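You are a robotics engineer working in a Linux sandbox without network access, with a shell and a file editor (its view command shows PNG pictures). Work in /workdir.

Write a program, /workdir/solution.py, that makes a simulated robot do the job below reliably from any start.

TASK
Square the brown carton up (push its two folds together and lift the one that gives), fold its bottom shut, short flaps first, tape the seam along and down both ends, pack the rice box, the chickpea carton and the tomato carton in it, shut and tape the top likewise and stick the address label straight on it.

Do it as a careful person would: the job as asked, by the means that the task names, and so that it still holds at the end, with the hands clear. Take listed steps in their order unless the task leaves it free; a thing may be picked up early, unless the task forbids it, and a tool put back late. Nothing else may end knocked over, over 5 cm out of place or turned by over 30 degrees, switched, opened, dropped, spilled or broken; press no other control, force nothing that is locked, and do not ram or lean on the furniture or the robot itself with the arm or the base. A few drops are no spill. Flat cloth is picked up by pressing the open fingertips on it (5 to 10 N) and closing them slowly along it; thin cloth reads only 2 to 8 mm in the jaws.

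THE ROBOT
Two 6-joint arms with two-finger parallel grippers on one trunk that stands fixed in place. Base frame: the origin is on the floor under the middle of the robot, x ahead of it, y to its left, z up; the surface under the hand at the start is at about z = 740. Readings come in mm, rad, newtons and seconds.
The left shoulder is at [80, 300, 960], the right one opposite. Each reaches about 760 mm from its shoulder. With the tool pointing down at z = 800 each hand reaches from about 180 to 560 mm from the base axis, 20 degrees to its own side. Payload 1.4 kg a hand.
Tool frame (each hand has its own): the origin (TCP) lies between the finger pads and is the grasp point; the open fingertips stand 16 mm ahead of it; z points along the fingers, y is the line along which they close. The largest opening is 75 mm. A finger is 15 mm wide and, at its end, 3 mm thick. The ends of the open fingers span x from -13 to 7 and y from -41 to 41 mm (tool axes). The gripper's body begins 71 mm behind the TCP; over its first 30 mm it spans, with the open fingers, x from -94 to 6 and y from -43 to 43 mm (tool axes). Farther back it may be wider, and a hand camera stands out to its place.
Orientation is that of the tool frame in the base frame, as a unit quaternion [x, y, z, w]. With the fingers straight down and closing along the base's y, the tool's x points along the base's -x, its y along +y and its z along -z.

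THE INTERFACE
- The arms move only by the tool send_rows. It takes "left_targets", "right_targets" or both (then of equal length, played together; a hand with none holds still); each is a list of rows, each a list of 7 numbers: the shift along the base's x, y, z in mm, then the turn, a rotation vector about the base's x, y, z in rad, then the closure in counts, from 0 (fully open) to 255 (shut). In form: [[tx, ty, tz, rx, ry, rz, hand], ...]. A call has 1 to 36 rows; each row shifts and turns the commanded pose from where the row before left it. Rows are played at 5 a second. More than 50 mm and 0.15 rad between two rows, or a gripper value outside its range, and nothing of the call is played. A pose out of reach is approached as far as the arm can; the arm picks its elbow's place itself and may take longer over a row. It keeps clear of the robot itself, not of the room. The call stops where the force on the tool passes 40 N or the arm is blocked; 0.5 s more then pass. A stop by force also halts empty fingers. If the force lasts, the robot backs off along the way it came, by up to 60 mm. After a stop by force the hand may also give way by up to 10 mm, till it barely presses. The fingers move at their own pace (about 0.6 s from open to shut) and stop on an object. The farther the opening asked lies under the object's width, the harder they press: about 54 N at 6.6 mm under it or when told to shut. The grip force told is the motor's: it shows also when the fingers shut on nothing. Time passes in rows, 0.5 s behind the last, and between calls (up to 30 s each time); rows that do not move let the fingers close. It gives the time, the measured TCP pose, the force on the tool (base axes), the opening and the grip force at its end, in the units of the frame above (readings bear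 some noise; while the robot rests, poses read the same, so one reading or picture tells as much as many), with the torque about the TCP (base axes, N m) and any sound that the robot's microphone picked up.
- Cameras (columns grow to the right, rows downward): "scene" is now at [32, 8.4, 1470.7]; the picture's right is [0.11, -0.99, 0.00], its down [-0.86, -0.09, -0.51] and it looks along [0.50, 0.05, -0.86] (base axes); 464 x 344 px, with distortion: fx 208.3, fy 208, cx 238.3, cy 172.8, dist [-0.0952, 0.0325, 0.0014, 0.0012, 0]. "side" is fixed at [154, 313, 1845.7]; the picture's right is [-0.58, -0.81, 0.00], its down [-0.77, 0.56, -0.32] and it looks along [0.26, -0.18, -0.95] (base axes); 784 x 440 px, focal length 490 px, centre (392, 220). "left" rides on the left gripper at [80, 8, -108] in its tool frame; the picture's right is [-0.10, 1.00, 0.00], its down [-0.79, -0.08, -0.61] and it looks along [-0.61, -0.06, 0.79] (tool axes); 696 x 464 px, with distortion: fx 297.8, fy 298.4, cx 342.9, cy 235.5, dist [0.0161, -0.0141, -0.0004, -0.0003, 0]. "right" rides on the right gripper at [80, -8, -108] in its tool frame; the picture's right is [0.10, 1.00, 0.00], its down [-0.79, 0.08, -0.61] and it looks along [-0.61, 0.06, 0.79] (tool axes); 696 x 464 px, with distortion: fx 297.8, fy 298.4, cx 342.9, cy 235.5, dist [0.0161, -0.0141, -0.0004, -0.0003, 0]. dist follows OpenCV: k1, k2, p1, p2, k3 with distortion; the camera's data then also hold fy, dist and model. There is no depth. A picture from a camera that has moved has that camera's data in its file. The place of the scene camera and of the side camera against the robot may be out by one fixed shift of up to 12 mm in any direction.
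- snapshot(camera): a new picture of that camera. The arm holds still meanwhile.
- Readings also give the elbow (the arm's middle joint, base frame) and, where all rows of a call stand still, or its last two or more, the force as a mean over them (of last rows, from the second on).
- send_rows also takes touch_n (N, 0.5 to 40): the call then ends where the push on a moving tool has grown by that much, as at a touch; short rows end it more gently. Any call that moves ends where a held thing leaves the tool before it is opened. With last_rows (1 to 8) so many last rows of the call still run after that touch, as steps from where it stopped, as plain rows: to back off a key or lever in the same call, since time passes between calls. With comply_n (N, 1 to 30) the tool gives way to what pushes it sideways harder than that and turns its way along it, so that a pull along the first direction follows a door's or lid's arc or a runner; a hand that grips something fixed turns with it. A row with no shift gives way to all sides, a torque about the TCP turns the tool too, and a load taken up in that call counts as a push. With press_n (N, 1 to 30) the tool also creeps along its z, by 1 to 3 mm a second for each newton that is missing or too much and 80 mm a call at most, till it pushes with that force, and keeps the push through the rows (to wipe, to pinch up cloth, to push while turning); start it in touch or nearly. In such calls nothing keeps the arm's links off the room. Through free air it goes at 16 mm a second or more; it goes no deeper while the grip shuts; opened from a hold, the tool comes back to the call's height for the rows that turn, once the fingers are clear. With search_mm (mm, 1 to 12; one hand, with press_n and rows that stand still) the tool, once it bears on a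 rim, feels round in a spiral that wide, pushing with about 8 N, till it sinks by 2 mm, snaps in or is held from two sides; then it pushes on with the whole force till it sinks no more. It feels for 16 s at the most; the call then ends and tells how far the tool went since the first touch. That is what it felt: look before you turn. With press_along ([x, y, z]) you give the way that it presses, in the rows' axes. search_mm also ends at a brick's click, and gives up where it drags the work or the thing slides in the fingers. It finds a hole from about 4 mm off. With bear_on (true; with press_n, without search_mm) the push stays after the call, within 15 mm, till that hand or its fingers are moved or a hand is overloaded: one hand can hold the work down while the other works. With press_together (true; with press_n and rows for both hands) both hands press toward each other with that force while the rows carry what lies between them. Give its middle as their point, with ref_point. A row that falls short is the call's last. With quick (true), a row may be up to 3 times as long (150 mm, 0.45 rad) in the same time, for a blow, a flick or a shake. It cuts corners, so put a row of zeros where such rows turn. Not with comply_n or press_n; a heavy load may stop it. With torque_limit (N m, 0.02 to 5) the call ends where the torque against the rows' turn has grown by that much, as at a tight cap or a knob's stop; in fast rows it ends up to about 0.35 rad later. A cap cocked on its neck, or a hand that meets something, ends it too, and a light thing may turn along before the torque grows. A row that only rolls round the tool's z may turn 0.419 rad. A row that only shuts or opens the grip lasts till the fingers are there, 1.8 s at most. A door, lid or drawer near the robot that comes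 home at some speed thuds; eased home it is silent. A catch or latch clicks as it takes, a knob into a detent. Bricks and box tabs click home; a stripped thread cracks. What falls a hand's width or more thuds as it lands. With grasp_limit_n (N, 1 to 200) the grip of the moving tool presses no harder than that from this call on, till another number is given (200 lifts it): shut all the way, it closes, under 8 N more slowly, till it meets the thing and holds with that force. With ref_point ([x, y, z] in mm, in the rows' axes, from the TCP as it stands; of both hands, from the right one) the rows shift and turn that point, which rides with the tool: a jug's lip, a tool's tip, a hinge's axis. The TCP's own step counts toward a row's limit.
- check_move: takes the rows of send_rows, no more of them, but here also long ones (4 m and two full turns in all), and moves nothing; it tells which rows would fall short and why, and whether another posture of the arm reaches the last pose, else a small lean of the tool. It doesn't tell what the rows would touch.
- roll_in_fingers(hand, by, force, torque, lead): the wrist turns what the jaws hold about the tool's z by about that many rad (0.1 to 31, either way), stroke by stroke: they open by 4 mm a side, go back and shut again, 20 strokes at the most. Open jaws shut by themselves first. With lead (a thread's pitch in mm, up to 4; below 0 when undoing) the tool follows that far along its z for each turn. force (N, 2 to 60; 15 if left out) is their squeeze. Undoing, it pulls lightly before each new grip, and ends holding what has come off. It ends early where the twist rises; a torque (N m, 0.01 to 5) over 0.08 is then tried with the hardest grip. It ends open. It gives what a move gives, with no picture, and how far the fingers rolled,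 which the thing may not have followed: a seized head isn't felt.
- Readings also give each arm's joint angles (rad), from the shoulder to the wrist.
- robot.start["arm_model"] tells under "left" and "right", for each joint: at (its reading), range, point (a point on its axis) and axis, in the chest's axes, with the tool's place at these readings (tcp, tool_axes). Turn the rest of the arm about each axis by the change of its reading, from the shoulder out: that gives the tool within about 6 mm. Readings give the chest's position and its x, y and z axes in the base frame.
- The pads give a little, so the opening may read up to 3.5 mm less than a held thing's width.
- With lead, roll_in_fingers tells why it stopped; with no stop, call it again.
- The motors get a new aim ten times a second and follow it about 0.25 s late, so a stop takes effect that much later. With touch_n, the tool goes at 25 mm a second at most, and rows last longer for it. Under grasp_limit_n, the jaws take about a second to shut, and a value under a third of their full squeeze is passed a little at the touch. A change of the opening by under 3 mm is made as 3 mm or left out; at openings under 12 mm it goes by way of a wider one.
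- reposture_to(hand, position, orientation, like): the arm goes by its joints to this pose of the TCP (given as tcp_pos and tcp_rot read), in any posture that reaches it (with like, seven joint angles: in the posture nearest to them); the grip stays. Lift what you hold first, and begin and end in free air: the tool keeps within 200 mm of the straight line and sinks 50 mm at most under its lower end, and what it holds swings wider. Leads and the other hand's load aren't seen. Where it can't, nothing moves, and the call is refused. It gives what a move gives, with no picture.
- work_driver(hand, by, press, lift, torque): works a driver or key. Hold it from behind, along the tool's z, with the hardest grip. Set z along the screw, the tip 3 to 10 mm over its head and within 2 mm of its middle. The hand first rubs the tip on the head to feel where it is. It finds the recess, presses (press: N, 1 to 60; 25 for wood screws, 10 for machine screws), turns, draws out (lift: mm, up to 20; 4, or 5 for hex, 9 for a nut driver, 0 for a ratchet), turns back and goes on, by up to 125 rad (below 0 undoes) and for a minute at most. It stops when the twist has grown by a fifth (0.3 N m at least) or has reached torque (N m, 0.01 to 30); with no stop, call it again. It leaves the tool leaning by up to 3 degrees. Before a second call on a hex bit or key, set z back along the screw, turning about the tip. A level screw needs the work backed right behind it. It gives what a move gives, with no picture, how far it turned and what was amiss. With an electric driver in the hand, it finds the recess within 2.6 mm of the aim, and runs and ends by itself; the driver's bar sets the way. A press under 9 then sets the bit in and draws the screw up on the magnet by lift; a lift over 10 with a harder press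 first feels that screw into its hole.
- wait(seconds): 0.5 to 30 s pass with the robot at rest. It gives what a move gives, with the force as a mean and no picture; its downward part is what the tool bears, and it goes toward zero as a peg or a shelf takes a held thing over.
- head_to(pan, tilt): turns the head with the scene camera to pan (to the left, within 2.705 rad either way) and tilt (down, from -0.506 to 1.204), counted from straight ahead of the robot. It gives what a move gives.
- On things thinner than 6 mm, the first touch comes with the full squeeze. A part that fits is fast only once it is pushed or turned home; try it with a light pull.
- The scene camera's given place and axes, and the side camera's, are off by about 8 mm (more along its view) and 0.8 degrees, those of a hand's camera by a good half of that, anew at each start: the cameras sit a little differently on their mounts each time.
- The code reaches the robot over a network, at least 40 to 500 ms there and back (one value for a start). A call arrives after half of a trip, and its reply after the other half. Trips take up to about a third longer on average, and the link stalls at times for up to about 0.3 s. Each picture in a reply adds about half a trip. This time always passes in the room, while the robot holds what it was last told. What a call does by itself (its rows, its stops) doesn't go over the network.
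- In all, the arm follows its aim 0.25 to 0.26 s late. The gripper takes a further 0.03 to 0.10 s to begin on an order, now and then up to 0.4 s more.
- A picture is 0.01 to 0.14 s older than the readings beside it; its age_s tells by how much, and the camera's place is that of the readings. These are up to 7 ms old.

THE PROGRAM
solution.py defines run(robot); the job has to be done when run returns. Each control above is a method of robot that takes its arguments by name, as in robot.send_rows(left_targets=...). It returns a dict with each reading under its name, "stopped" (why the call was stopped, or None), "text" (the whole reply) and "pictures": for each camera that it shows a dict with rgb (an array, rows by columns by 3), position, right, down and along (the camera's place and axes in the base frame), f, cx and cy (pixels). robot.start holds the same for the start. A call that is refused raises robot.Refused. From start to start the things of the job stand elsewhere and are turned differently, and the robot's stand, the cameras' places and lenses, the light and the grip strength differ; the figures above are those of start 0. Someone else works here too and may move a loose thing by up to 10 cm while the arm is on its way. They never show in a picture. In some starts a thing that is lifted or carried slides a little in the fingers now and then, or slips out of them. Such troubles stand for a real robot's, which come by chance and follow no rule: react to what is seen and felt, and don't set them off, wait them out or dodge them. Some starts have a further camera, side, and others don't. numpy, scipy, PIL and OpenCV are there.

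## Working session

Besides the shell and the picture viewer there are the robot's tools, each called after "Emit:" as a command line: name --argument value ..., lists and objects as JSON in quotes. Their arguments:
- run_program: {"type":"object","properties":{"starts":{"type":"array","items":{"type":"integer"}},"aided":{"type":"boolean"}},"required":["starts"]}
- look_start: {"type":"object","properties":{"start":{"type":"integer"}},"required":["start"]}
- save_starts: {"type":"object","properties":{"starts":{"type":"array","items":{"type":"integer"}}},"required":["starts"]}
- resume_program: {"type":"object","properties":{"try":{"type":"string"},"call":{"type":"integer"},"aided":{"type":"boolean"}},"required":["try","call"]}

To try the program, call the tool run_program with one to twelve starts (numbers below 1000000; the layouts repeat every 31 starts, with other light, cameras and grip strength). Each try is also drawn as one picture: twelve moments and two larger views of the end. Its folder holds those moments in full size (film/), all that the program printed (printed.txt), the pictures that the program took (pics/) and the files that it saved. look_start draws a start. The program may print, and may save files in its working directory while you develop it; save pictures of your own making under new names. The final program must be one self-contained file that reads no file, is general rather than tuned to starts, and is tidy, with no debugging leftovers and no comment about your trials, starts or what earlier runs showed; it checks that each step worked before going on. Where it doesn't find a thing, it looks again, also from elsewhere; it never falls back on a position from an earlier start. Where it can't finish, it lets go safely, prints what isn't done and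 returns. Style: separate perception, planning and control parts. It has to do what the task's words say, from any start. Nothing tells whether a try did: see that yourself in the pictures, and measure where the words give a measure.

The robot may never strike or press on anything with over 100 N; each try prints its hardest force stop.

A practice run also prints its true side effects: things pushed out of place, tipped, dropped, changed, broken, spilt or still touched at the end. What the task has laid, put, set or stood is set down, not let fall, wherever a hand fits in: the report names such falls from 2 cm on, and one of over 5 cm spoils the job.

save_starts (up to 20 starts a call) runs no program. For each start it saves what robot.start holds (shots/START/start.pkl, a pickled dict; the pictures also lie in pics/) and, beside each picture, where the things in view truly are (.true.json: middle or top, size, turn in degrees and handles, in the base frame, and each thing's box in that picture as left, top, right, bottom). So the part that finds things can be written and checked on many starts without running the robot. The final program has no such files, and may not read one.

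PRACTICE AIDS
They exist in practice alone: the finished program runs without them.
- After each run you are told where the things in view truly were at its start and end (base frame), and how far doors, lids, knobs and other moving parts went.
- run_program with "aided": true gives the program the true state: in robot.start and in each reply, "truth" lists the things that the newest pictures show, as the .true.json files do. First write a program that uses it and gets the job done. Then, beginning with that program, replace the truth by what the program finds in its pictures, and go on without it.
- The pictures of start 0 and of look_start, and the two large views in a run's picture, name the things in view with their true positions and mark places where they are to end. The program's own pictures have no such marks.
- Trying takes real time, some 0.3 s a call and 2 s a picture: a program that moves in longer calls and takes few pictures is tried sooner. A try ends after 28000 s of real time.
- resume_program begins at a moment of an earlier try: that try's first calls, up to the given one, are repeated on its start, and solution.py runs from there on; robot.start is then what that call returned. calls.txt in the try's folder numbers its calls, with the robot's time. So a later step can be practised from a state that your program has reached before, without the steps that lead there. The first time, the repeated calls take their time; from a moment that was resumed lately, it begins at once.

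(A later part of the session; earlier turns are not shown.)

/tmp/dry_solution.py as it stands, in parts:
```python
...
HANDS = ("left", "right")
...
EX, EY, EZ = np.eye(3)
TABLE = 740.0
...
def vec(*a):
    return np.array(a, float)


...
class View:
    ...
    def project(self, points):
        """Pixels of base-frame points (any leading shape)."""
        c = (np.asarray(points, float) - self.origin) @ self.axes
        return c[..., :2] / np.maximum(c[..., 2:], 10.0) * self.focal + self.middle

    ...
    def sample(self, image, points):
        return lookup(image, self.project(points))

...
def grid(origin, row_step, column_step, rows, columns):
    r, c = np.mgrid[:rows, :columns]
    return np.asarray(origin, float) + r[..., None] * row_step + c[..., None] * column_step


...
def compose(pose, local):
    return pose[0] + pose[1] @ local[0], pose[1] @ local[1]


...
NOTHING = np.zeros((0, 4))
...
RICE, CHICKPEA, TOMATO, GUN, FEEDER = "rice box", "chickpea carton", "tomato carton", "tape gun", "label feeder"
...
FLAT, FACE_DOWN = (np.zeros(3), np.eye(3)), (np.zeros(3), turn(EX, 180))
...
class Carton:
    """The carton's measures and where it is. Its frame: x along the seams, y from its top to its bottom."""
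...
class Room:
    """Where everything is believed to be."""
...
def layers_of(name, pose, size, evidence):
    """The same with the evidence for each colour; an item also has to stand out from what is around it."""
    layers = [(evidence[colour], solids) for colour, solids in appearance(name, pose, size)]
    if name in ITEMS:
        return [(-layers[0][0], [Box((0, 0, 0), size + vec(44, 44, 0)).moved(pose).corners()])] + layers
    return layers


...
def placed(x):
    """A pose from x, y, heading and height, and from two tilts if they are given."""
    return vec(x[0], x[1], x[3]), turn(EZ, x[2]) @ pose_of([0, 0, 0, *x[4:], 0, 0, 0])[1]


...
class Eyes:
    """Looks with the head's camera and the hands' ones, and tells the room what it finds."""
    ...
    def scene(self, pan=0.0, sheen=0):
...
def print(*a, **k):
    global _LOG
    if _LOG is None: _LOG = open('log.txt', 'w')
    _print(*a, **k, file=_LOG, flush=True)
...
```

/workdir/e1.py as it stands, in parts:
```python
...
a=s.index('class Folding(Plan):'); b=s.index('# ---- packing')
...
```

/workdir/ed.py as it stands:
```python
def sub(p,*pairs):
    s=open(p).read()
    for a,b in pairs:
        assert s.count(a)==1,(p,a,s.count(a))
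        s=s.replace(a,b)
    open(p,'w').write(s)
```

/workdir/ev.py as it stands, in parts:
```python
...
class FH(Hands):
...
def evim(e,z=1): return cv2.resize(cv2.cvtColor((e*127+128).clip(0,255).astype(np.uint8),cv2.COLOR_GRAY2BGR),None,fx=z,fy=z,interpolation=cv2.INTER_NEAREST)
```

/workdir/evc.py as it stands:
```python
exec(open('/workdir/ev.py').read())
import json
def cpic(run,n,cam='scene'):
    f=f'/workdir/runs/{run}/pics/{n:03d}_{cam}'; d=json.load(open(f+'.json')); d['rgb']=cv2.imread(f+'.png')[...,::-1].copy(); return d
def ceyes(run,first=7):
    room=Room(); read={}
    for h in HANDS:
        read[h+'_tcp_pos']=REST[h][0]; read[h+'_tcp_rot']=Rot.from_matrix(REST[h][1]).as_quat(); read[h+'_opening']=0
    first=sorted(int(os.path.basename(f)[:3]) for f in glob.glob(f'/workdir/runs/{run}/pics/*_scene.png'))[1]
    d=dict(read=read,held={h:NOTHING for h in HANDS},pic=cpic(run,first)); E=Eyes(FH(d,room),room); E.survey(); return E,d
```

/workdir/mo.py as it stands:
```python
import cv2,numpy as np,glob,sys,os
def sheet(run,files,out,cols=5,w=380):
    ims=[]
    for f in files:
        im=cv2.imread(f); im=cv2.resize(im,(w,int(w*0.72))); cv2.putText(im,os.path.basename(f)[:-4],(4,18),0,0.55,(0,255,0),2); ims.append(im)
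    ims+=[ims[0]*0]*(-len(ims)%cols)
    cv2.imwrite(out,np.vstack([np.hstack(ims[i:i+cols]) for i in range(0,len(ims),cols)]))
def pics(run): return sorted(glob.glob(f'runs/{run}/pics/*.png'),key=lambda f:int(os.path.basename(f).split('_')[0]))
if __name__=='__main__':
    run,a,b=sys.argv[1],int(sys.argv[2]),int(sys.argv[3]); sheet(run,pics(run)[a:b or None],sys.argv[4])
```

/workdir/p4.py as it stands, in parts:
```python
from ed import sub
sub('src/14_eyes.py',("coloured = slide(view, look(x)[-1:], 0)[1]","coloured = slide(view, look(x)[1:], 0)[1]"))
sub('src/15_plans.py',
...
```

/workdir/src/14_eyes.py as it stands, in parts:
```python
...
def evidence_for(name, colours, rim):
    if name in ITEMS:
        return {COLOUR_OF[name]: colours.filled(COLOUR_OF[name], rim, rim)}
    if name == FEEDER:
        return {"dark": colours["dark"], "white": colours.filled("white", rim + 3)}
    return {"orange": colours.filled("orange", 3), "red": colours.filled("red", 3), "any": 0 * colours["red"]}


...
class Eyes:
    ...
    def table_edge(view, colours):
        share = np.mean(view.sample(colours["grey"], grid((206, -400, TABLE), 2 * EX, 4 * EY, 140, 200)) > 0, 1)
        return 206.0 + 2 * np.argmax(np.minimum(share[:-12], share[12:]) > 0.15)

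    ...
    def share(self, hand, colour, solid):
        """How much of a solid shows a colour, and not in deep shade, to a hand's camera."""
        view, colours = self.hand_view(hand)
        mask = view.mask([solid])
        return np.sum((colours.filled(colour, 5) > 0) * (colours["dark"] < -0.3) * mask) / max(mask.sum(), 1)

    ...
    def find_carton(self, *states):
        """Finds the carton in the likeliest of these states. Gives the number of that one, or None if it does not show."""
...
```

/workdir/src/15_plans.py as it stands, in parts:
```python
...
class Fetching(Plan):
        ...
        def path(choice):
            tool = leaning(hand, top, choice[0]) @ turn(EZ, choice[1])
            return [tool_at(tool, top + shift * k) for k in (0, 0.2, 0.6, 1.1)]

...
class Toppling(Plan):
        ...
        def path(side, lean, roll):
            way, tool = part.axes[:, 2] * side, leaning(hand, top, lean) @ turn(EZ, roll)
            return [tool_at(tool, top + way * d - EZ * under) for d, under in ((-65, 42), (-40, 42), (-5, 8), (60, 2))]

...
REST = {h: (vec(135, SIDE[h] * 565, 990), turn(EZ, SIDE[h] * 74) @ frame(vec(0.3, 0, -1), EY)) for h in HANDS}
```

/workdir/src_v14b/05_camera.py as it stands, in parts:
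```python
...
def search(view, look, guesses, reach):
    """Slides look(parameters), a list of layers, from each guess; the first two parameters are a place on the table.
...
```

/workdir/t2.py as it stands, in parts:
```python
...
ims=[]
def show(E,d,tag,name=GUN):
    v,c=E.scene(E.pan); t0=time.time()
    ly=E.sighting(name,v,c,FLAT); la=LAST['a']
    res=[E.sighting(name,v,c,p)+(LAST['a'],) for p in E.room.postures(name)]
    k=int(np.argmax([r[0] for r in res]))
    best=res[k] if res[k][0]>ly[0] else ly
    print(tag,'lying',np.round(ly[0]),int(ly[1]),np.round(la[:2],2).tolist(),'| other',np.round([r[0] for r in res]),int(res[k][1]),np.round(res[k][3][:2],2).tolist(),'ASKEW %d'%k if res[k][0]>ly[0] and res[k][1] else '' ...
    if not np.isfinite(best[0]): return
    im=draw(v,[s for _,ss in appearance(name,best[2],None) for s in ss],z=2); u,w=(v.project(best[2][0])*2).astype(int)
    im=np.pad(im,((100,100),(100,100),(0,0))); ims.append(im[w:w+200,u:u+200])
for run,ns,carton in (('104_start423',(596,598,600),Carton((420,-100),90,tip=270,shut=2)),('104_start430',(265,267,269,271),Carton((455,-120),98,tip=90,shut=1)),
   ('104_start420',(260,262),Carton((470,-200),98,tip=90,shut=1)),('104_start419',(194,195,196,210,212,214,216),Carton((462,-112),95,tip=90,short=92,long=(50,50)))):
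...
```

View /workdir/v/a.png

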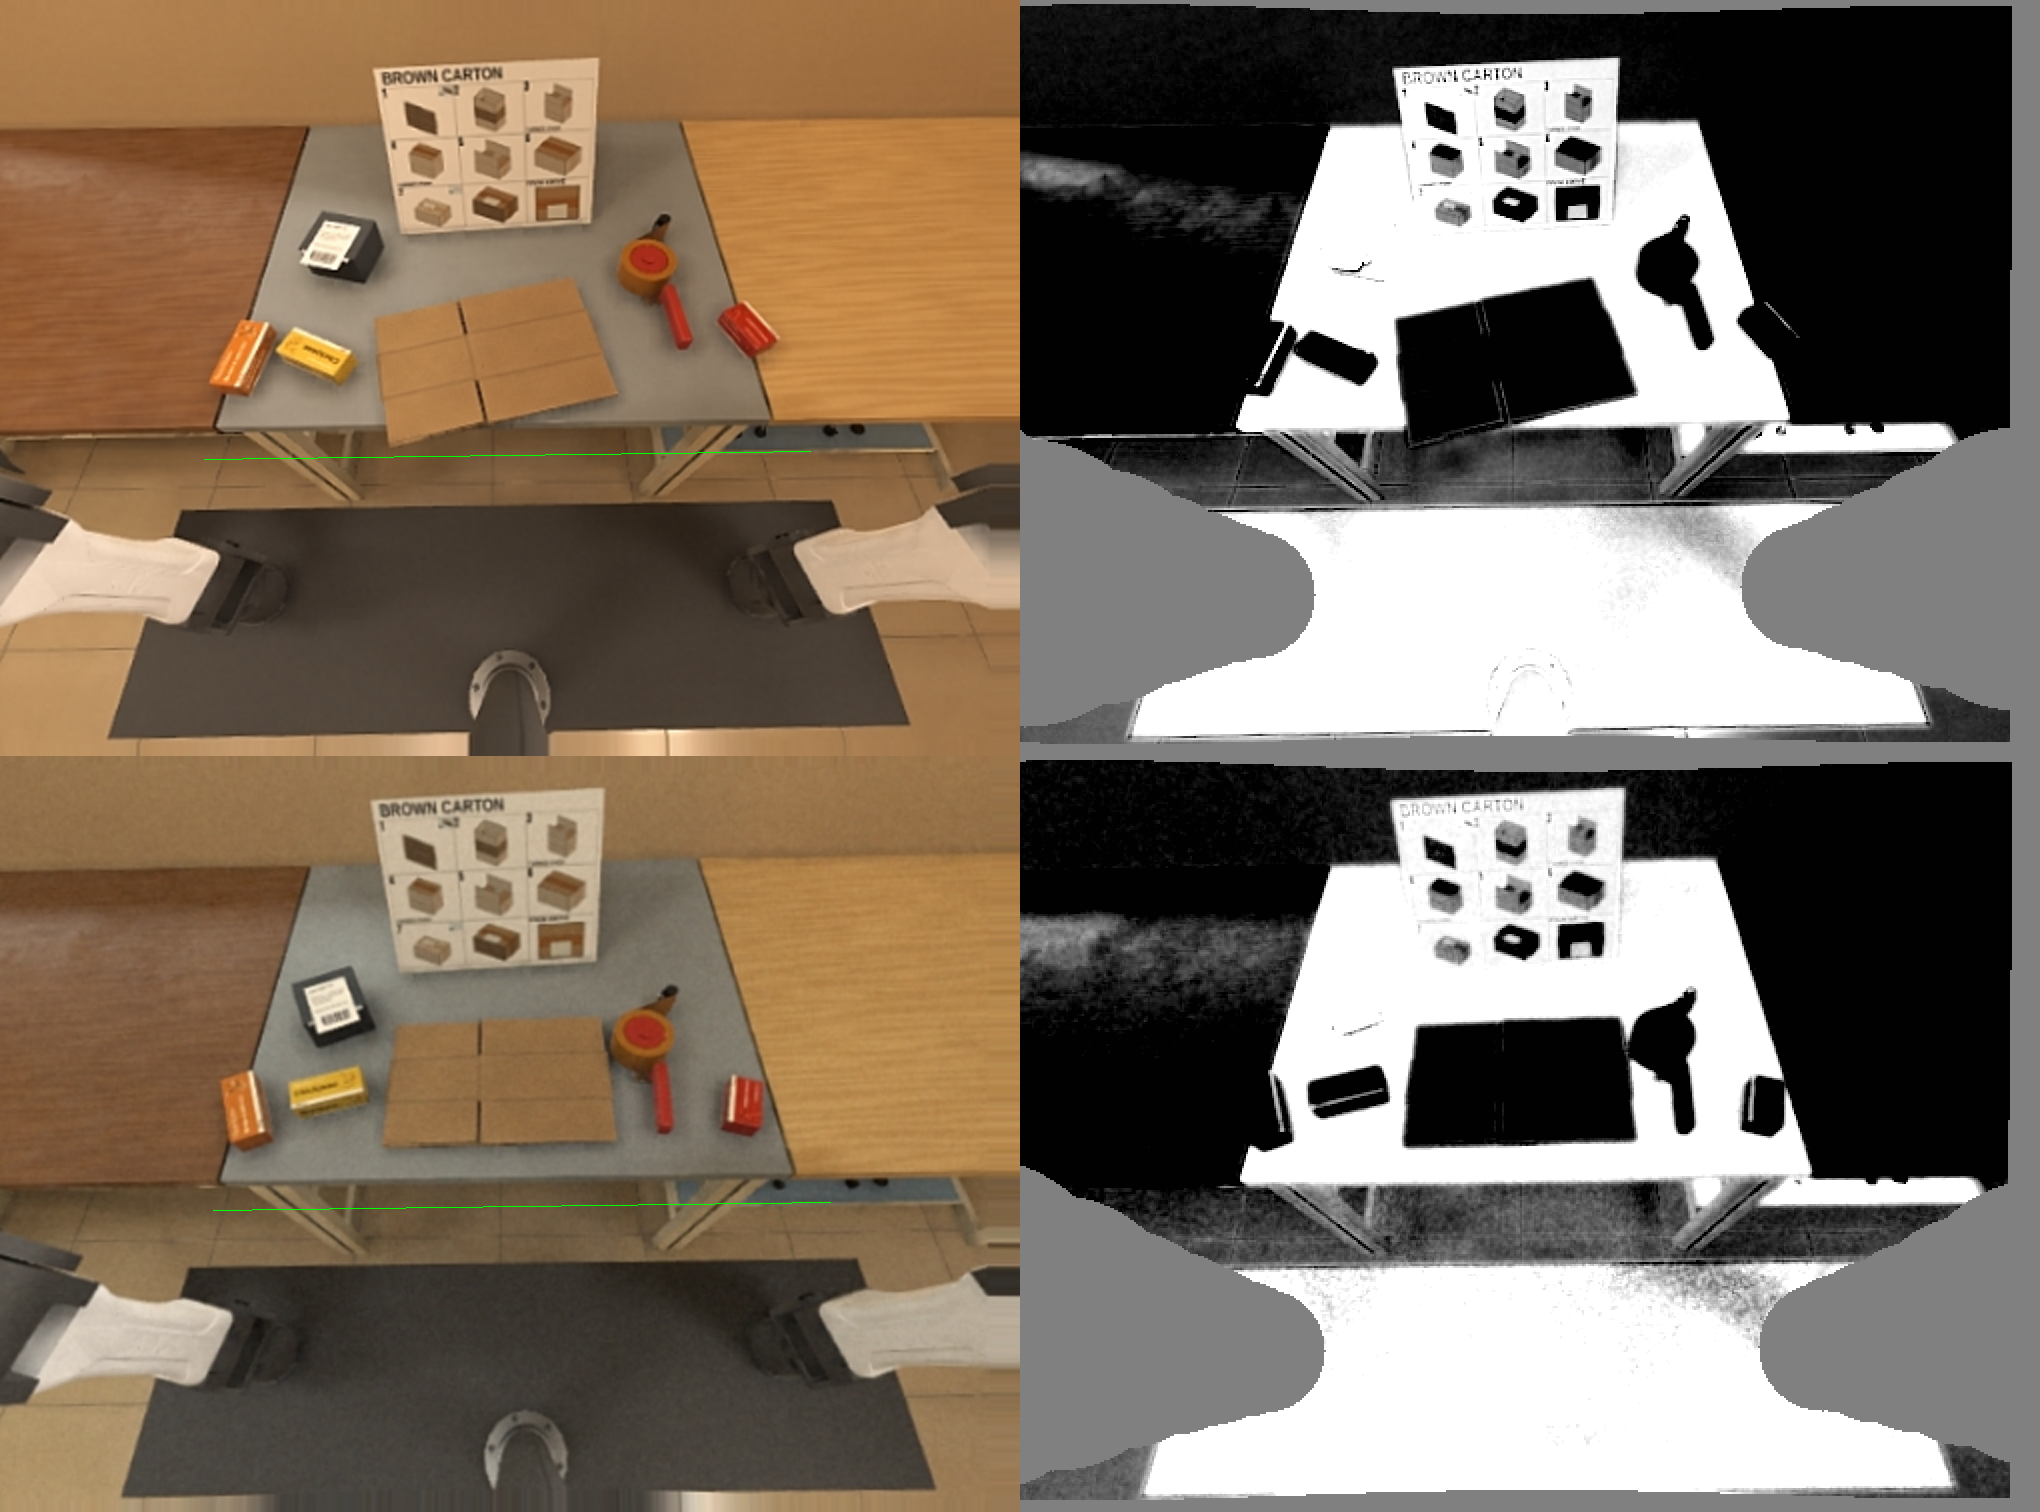

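```bash
cd /workdir && cat > t9.py <<'E'
exec(open('/workdir/evc.py').read())
seen={}
for r in sorted(glob.glob('runs/*_start*')):
    n,s=os.path.basename(r).split('_start')
    fs=sorted(glob.glob(r+'/pics/*_scene.png'))
    if int(n)>=70 and len(fs)>2 and int(os.path.basename(fs[1])[:3])<12: seen[int(s)]=(os.path.basename(r),int(os.path.basename(fs[1])[:3]))
out={}
import builtins; P=print; builtins.print=lambda *a,**k:None
for s,(run,n) in sorted(seen.items(),key=lambda k:(k[0]%31,k[0])):
    room=Room(); read={}
    for h in HANDS: read[h+'_tcp_pos']=REST[h][0]; read[h+'_tcp_rot']=Rot.from_matrix(REST[h][1]).as_quat(); read[h+'_opening']=0
    d=dict(read=read,held={h:NOTHING for h in HANDS},pic=cpic(run,n)); E=Eyes(FH(d,room),room); v,c=E.scene()
    out[s]=np.mean(v.sample(c["grey"], grid((206, -400, TABLE), 2 * EX, 4 * EY, 140, 200)) > 0, 1)
pickle.dump(out,open('/tmp/shares.pkl','wb'))
for s,sh in out.items():
    m=np.minimum(sh[:-12],sh[12:]); e=[206+2*np.argmax(m>t) for t in (0.15,0.25,0.33,0.4)]; k=np.argmax(m>0.33)
    P(s%31,s,*e,'before',round(sh[:max(k-4,1)].max(),2),'after',round(sh[k+2:k+16].min(),2),'<<<' if np.ptp(e)>8 else '')
E
timeout 120 python3 t9.py | paste - - | cut -c1-130; grep -h ' rests' runs/0[89]*/log.txt runs/10*/log.txt | awk '{print int($2/4+100)*4-400}' | sort -n | uniq -c | tr '\n' ';'
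```

```text
0 217 222 224 224 224 before 0.03 after 0.66 	0 310 224 226 226 226 before 0.02 after 0.64 
0 372 226 226 226 226 before 0.02 after 0.64 	0 434 224 226 226 226 before 0.03 after 0.65 
1 218 224 226 226 226 before 0.02 after 0.6 	1 249 224 224 226 226 before 0.03 after 0.59 
1 373 220 222 222 222 before 0.04 after 0.6 	1 435 226 226 226 226 before 0.02 after 0.6 
2 2 268 272 272 272 before 0.15 after 0.98 	2 157 254 272 272 272 before 0.2 after 0.98 <<<
2 219 268 272 272 272 before 0.14 after 0.9 	2 312 250 270 270 270 before 0.18 after 0.96 <<<
2 436 270 272 272 272 before 0.14 after 0.97 	3 220 270 316 316 318 before 0.2 after 0.88 <<<
3 313 292 318 318 320 before 0.18 after 0.86 <<<	3 375 272 320 320 320 before 0.19 after 0.86 <<<
3 437 274 318 320 320 before 0.2 after 0.86 <<<	4 221 268 270 270 272 before 0.12 after 0.95 
4 314 272 274 274 274 before 0.09 after 1.0 	4 438 250 266 268 268 before 0.18 after 0.96 <<<
5 160 272 274 274 276 before 0.1 after 0.92 	5 222 270 270 272 272 before 0.08 after 0.92 
5 315 268 272 272 272 before 0.09 after 0.94 	5 377 270 272 272 272 before 0.09 after 0.92 
5 439 270 272 272 272 before 0.09 after 0.93 	6 223 314 320 322 322 before 0.16 after 0.66 
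6 316 322 322 322 324 before 0.13 after 0.67 	6 440 270 316 316 318 before 0.19 after 0.67 <<<
7 224 264 270 270 272 before 0.12 after 0.81 	7 255 268 270 272 272 before 0.1 after 0.85 
7 410 272 272 272 274 before 0.08 after 0.86 	8 225 316 318 320 320 before 0.14 after 0.97 
8 318 294 318 318 320 before 0.16 after 0.95 <<<	8 442 280 318 318 320 before 0.19 after 0.98 <<<
9 226 278 316 320 320 before 0.2 after 0.99 <<<	9 319 314 316 318 318 before 0.12 after 0.98 
9 443 318 318 320 320 before 0.11 after 1.0 	10 227 224 224 226 226 before 0.02 after 0.49 
10 413 226 226 226 226 before 0.01 after 0.49 	11 228 254 270 272 272 before 0.18 after 0.78 <<<
11 414 258 270 272 272 before 0.16 after 0.79 <<<	12 229 272 272 274 274 before 0.08 after 0.91 
12 415 266 268 270 270 before 0.1 after 0.93 	13 13 310 338 350 356 before 0.3 after 0.39 <<<
13 230 358 362 362 364 before 0.14 after 0.5 	13 261 334 368 368 368 before 0.18 after 0.49 <<<
13 416 362 364 366 366 before 0.15 after 0.5 	14 200 266 270 272 272 before 0.15 after 1.0 
14 231 266 268 270 270 before 0.13 after 1.0 	14 417 246 270 270 270 before 0.19 after 0.93 <<<
15 15 270 272 272 272 before 0.14 after 1.0 	15 201 248 270 272 272 before 0.22 after 1.0 <<<
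15 232 250 270 270 270 before 0.18 after 0.94 <<<	15 418 258 270 272 272 before 0.16 after 0.96 <<<
16 202 224 224 224 226 before 0.06 after 0.7 	16 233 222 224 224 224 before 0.02 after 0.7 
16 419 224 226 226 226 before 0.0 after 0.7 	17 203 272 274 274 274 before 0.08 after 0.49 
17 234 268 270 270 270 before 0.1 after 0.55 	17 420 268 270 272 272 before 0.14 after 0.6 
18 18 270 272 272 272 before 0.1 after 0.73 	18 204 270 270 272 272 before 0.09 after 0.72 
18 235 272 274 274 274 before 0.1 after 0.73 	18 328 270 272 274 274 before 0.12 after 0.73 
18 452 272 274 274 276 before 0.08 after 0.73 	19 205 270 272 274 274 before 0.12 after 0.98 
19 236 270 272 272 272 before 0.09 after 0.92 	19 422 272 272 272 274 before 0.1 after 0.98 
20 206 266 270 270 272 before 0.1 after 0.9 	20 237 268 272 272 274 before 0.1 after 1.0 
20 423 272 272 274 274 before 0.08 after 1.0 	21 207 252 270 270 272 before 0.17 after 0.9 <<<
21 238 268 270 272 272 before 0.1 after 0.98 	21 331 266 270 270 272 before 0.14 after 0.98 
21 393 272 272 272 274 before 0.11 after 1.0 	22 208 318 320 322 322 before 0.1 after 1.0 
22 332 276 318 320 320 before 0.21 after 1.0 <<<	23 209 316 322 322 324 before 0.1 after 0.46 
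23 333 318 322 322 324 before 0.11 after 0.46 	24 210 260 270 272 272 before 0.16 after 0.95 <<<
24 365 268 272 272 272 before 0.14 after 0.96 	25 211 226 226 226 226 before 0.02 after 1.0 
25 366 222 224 224 224 before 0.04 after 1.0 	26 212 224 224 224 224 before 0.02 after 1.0 
26 367 226 228 228 228 before 0.0 after 1.0 	27 213 270 272 272 272 before 0.1 after 0.82 
27 368 272 272 272 274 before 0.08 after 0.82 	27 430 270 272 272 272 before 0.08 after 0.8 
28 214 316 316 318 318 before 0.09 after 0.86 	28 369 308 314 314 316 before 0.14 after 0.88 
29 215 322 322 322 322 before 0.11 after 1.0 	29 370 274 318 320 320 before 0.18 after 0.99 <<<
30 30 274 274 276 278 before 0.09 after 0.42 	30 216 274 274 276 278 before 0.1 after 0.42 
30 371 272 274 274 276 before 0.09 after 0.42 	
      1 -12;     12 -8;     84 -4;    107 0;     47 4;     27 8;     11 12;      1 16;
```

```bash
cd /workdir && python3 mo.py 108_start438 -40 -15 v/a.png; tail -75 runs/108_start438/calls.txt | awk '{printf "%s %s %s; ",$1,$2,substr($4,1,4)}'
```

```text
509 1224.0 send; 510 1229.2 send; 511 1230.9 send; 512 1232.7 send; 513 1234.8 send; 514 1237.5 send; 515 1239.3 send; 516 1244.4 send; 517 1246.0 head; 518 1246.3 snap; 519 1258.2 send; 520 1260.2 send; 521 1265.1 send; 522 1270.0 send; 523 1270.3 snap; 524 1278.0 head; 525 1278.3 snap; 526 1280.8 head; 527 1281.1 snap; 528 1284.0 head; 529 1284.3 snap; 530 1287.2 head; 531 1287.7 snap; 532 1290.2 head; 533 1290.5 snap; 534 1293.5 head; 535 1293.9 snap; 536 1296.3 head; 537 1296.7 snap; 538 1297.5 snap; 539 1299.8 head; 540 1300.2 snap; 541 1303.1 head; 542 1303.4 snap; 543 1305.8 head; 544 1306.2 snap; 545 1307.0 snap; 546 1309.7 head; 547 1310.1 snap; 548 1313.1 head; 549 1313.5 snap; 550 1316.2 head; 551 1316.6 snap; 552 1323.0 send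; 553 1326.8 send; 554 1327.2 snap; 555 1329.1 send; 556 1331.4 send; 557 1333.0 send; 558 1334.8 send; 559 1336.4 send; 560 1337.5 send; 561 1340.0 send; 562 1340.4 snap; 563 1345.8 send; 564 1350.4 send; 565 1350.7 snap; 566 1353.4 head; 567 1353.7 snap; 568 1356.6 head; 569 1357.0 snap; 570 1359.8 head; 571 1360.1 snap; 572 1360.7 snap; 573 1363.2 head; 574 1363.6 snap; 575 1366.6 head; 576 1367.0 snap; 577 1369.6 head; 578 1370.0 snap; 579 1370.5 snap; 580 1373.0 head; 581 1373.4 snap; 582 1376.2 head; 583 1376.5 snap; 
```

View /workdir/v/a.png

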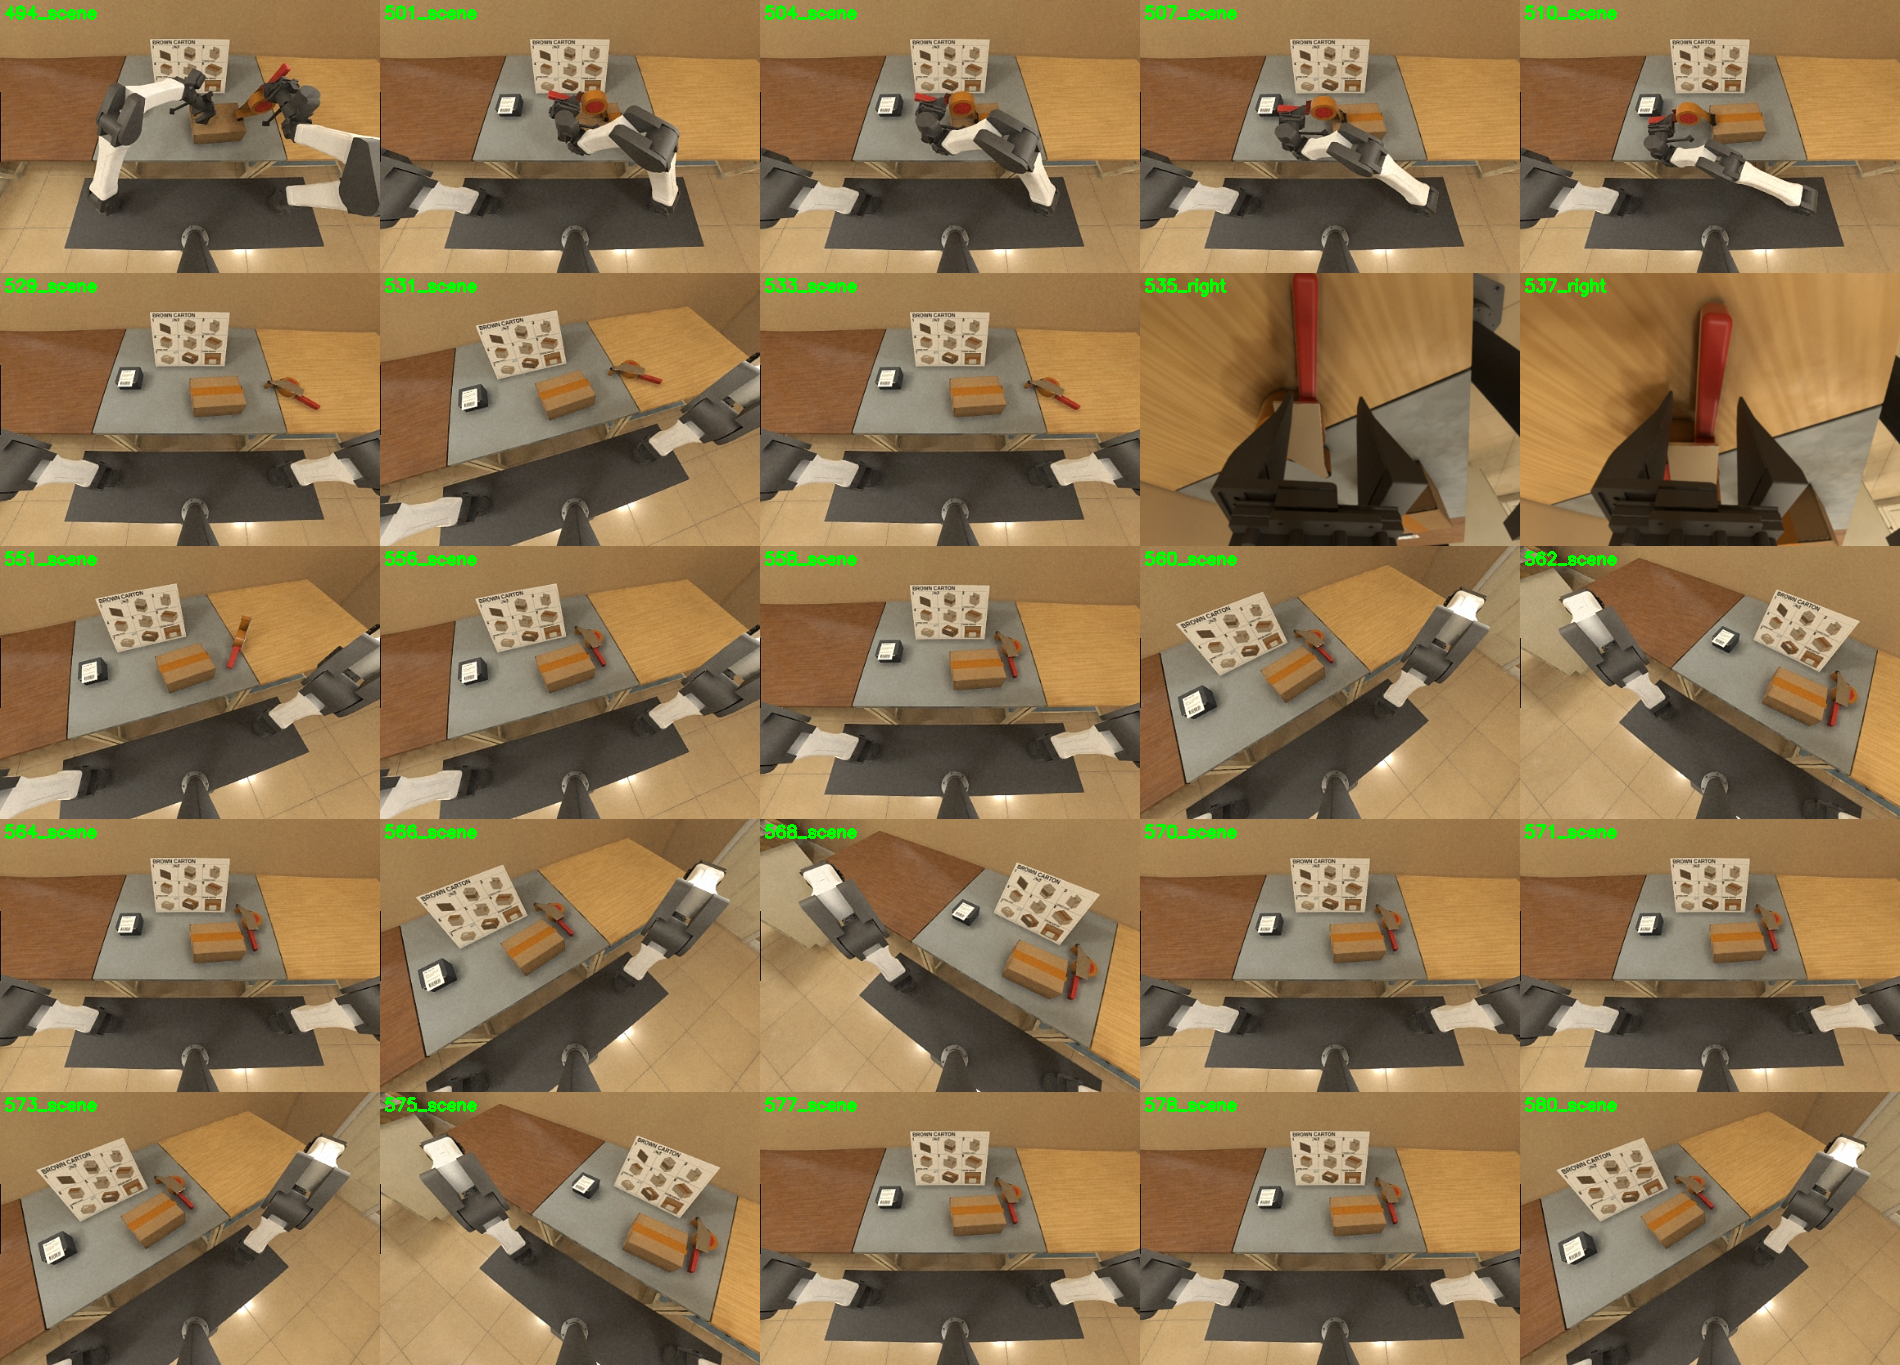

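```bash
cd /workdir && python3 - <<'E'
from ed import sub
sub('src/14_eyes.py',("np.minimum(share[:-12], share[12:]) > 0.15)","np.minimum(share[:-12], share[12:]) > 0.33)"))
E
cat > t10.py <<'E'
exec(open('/workdir/evc.py').read())
import time
src=open('t2.py').read(); ims=[]; exec(src[src.index('def show'):src.index('for run,ns')])
run='108_start438'; E,d=ceyes(run); E.room.carton=Carton((460,-110),95,tip=270,shut=2)
for n in (RICE,CHICKPEA,TOMATO): E.room.poses.pop(n)
d['pic']=cpic(run,529); print(E.find_carton(),E.room.carton.centre,E.room.carton.psi,E.room.edge,E.room.sign)
for n in (531,551,556,558,560): d['pic']=cpic(run,n); show(E,d,run[-3:]+' %d'%n)
d['pic']=cpic(run,556); v,c=E.scene(E.pan); ev=evidence_for(GUN,c,2); u,w=(v.project(vec(580,-300,769))*2).astype(int)
for k in ('orange','red'): ims.append(np.pad(evim(ev[k],2),((100,100),(100,100),(0,0)))[w:w+200,u:u+200])
ims+=[ims[0]*0]*(-len(ims)%4)
cv2.imwrite('v/a.png',cv2.resize(np.vstack([np.hstack(ims[i:i+4]) for i in range(0,len(ims),4)]),None,fx=2,fy=2))
E
python3 t10.py
```

```text
   mount scene [ 0.2 -9.5 -0.3 -0.1  0.5  0.2] 0.97
   flat carton [463.4 106.   90.2] 0.8 0.67
0 [ 461.5 -107.4  792.2] 95.60400495915816 268.0 -217.0
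438 531 lying 0.0 0 [0.0, 0.0] | other [ 79.  38.  19.  21. 252.] 1 [0.46, 0.3] ASKEW 4 [ 514. -534.  769.] 50 6.3
438 551 lying 0.0 0 [0.0, 0.0] | other [353. 347. 246. 211.  48.] 1 [0.68, 0.74] ASKEW 0 [ 569. -460.  784.] -38 6.4
438 556 lying 0.0 0 [0.0, 0.0] | other [0. 0. 0. 0. 0.] 0 [0.0, -0.0]  [ 507. -161.  769.] -121 6.8
438 558 lying 0.0 0 [0.0, 0.0] | other [6. 0. 3. 6. 7.] 0 [0.01, -0.0]  [ 293. -743.  769.] -48 6.3
438 560 lying -inf 0 [-1.0, -1.0] | other [  0.   0.   1. -inf -inf] 0 [0.0, 0.0]  [880. 463. 806.] 79 7.3
```

View /workdir/v/a.png

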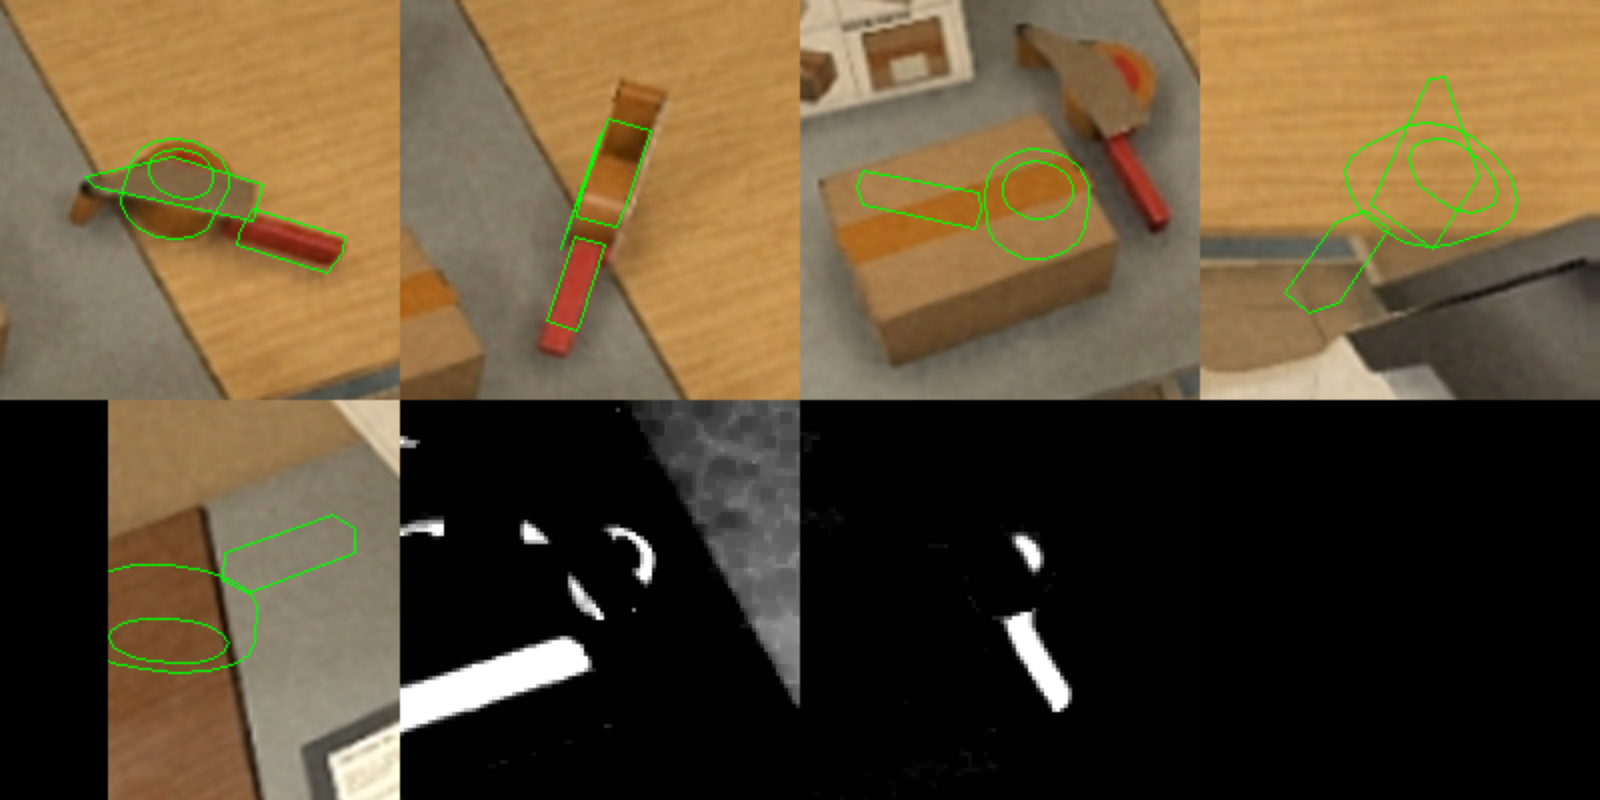

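```bash
cd /workdir && sed -n '/^def slide/,/^def snap/p' src/05_camera.py; sed -n '/^def disc/,/^$/p' src/*.py; cat > t11.py <<'E'
exec(open('/workdir/evc.py').read())
run='108_start438'; E,d=ceyes(run); E.room.carton=Carton((461.5,-107.4),95.6,tip=270,shut=2)
for n in (556,558,560):
    d['pic']=cpic(run,n); v,c=E.scene(E.pan); ev=evidence_for(GUN,c,2)
    look=lambda x: layers_of(GUN,compose(placed(x),FACE_DOWN),None,ev)
    print(n,search(v,look,[(600,-320,yaw,769) for yaw in range(-30,40,5)],30), search(v,lambda x:look(x)[1:],[(450, y, yaw, 769) for y in (-450, 0, 450) for yaw in range(-175,180,10)],90))
E
python3 t11.py
```

```text
def slide(view, layers, reach):
    """layers: pairs of evidence and solids, each hiding those before it. Finds the shift of up to reach pixels at which
    they cover most evidence; gives the sum of that, its mean over the pixels that bear any, and the shift on the table."""
    masks = [view.mask(solids) for _, solids in layers]
    u, v, width, height = cv2.boundingRect(np.bitwise_or.reduce(masks))
    if not width:
        return -np.inf, -1.0, np.zeros(2)
    hidden, total, known = np.zeros((height, width), np.float32), 0, 0
    for (evidence, _), mask in zip(layers[::-1], masks[::-1]):
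        shown = mask[v:v + height, u:u + width] * (1 - hidden)
        hidden += shown
        around = np.pad(evidence, reach)[v:v + height + 2 * reach, u:u + width + 2 * reach]
        total = total + cv2.matchTemplate(around, shown, cv2.TM_CCORR)
        known = known + cv2.matchTemplate((around != 0).astype(np.float32), shown, cv2.TM_CCORR)
    _, score, _, at = cv2.minMaxLoc(total)
    middle = np.vstack(layers[-1][1]).mean(0)
    shift = view.on_level(view.project(middle) + at - reach, middle[2]) - middle
    return score, score / max(known[at[::-1]], hidden.sum() / 2), shift[:2]


def search(view, look, guesses, reach):
    """Slides look(parameters), a list of layers, from each guess; the first two parameters are a place on the table.
    Gives the best sum of evidence, its mean and the parameters."""
    found = []
    for guess in guesses:
        x = np.array(guess, float)
        for span in (reach, 6):
            score, mean, shift = slide(view, look(x), span)
            x[:2] += shift
        found.append((score, mean, x))
    return max(found, key=lambda result: result[0])


def disc(centre, radius, axes=np.eye(3), length=0.0):
    """The corners of a round plate or cylinder about the third axis."""
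    rim = [(radius * np.cos(a), radius * np.sin(a), z) for a in np.arange(16) * np.pi / 8 for z in {-length / 2, length / 2}]
    return centre + np.array(rim) @ axes.T


class Colours:
    """Evidence for each colour in a view: from -1 (another colour) to 1, and 0 where nothing can be told."""

    def __init__(self, view, hidden, grey, sheen=0):
        """grey: how the grey table shows to this camera. sheen: within how many pixels of a colour glare counts for it."""
        r, g, b = np.moveaxis(view.rgb / grey, -1, 0)
        total = r + b + 0.08
        red, yellow = (r - g) / total, (g - b) / total
        warm = red + yellow
        tests = {"card": [(warm - 0.14) / 0.14],
                 "grey": [(0.14 - warm) / 0.1],
                 "red": [(red - 0.26) / 0.12, (red - 2 * yellow) / 0.15],
                 "orange": [(warm - 0.4 + 0.5 * np.maximum(r - 1.25, 0)) / 0.08, (2 * yellow - red) / 0.1, (1.5 * red - yellow) / 0.08],
                 "yellow": [(yellow - 0.13) / 0.08, (yellow - 1.6 * red - 0.02) / 0.06],
                 "white": [(b - 1.15) / 0.35],
                 "glare": [np.maximum(r - 1.3, view.rgb[..., 0] / 150 - 1.58) / 0.06, (warm - 0.06) / 0.08],
                 "dark": [(0.72 - r) / 0.25]}
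        self.known = view.inside & ~hidden
        self.tests, self.sheen = tests, sheen

    def __getitem__(self, colour):
        return (np.clip(np.min(self.tests[colour], 0) + 1e-6, -1, 1) * self.known).astype(np.float32)

    def filled(self, colour, gaps, rim=0):
        """The same with print of up to so many pixels filled in, and the white within rim pixels of the colour counted in."""
        image = np.where(self.known, self[colour], -1)
        for pale, within in (("glare", self.sheen), ("white", rim)):
            image = np.maximum(image, np.minimum(cv2.dilate(image, np.ones((2 * within + 1,) * 2)), self[pale]))
        return (cv2.morphologyEx(image, cv2.MORPH_CLOSE, np.ones((gaps | 1,) * 2)) * self.known).astype(np.float32)
def disc(centre, radius, axes=np.eye(3), length=0.0):
    """The corners of a round plate or cylinder about the third axis."""
    rim = [(radius * np.cos(a), radius * np.sin(a), z) for a in np.arange(16) * np.pi / 8 for z in {-length / 2, length / 2}]
    return centre + np.array(rim) @ axes.T

   mount scene [ 0.2 -9.5 -0.3 -0.1  0.5  0.2] 0.97
   flat carton [463.4 106.   90.2] 0.8 0.67
556 (71.22999572753906, np.float32(0.16799527), array([ 584.9, -314.1,    5. ,  769. ])) (103.67330932617188, np.float32(0.31368625), array([ 588.3, -314. ,    5. ,  769. ]))
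558 (94.60765075683594, np.float32(0.19875556), array([ 585. , -313.2,    5. ,  769. ])) (116.01783752441406, np.float32(0.31960836), array([ 589.4, -308.6,    5. ,  769. ]))
560 (53.0345458984375, np.float32(0.12508148), array([ 588.4, -317.6,    5. ,  769. ])) (91.05107116699219, np.float32(0.2836482), array([ 593.5, -317.2,    5. ,  769. ]))
```

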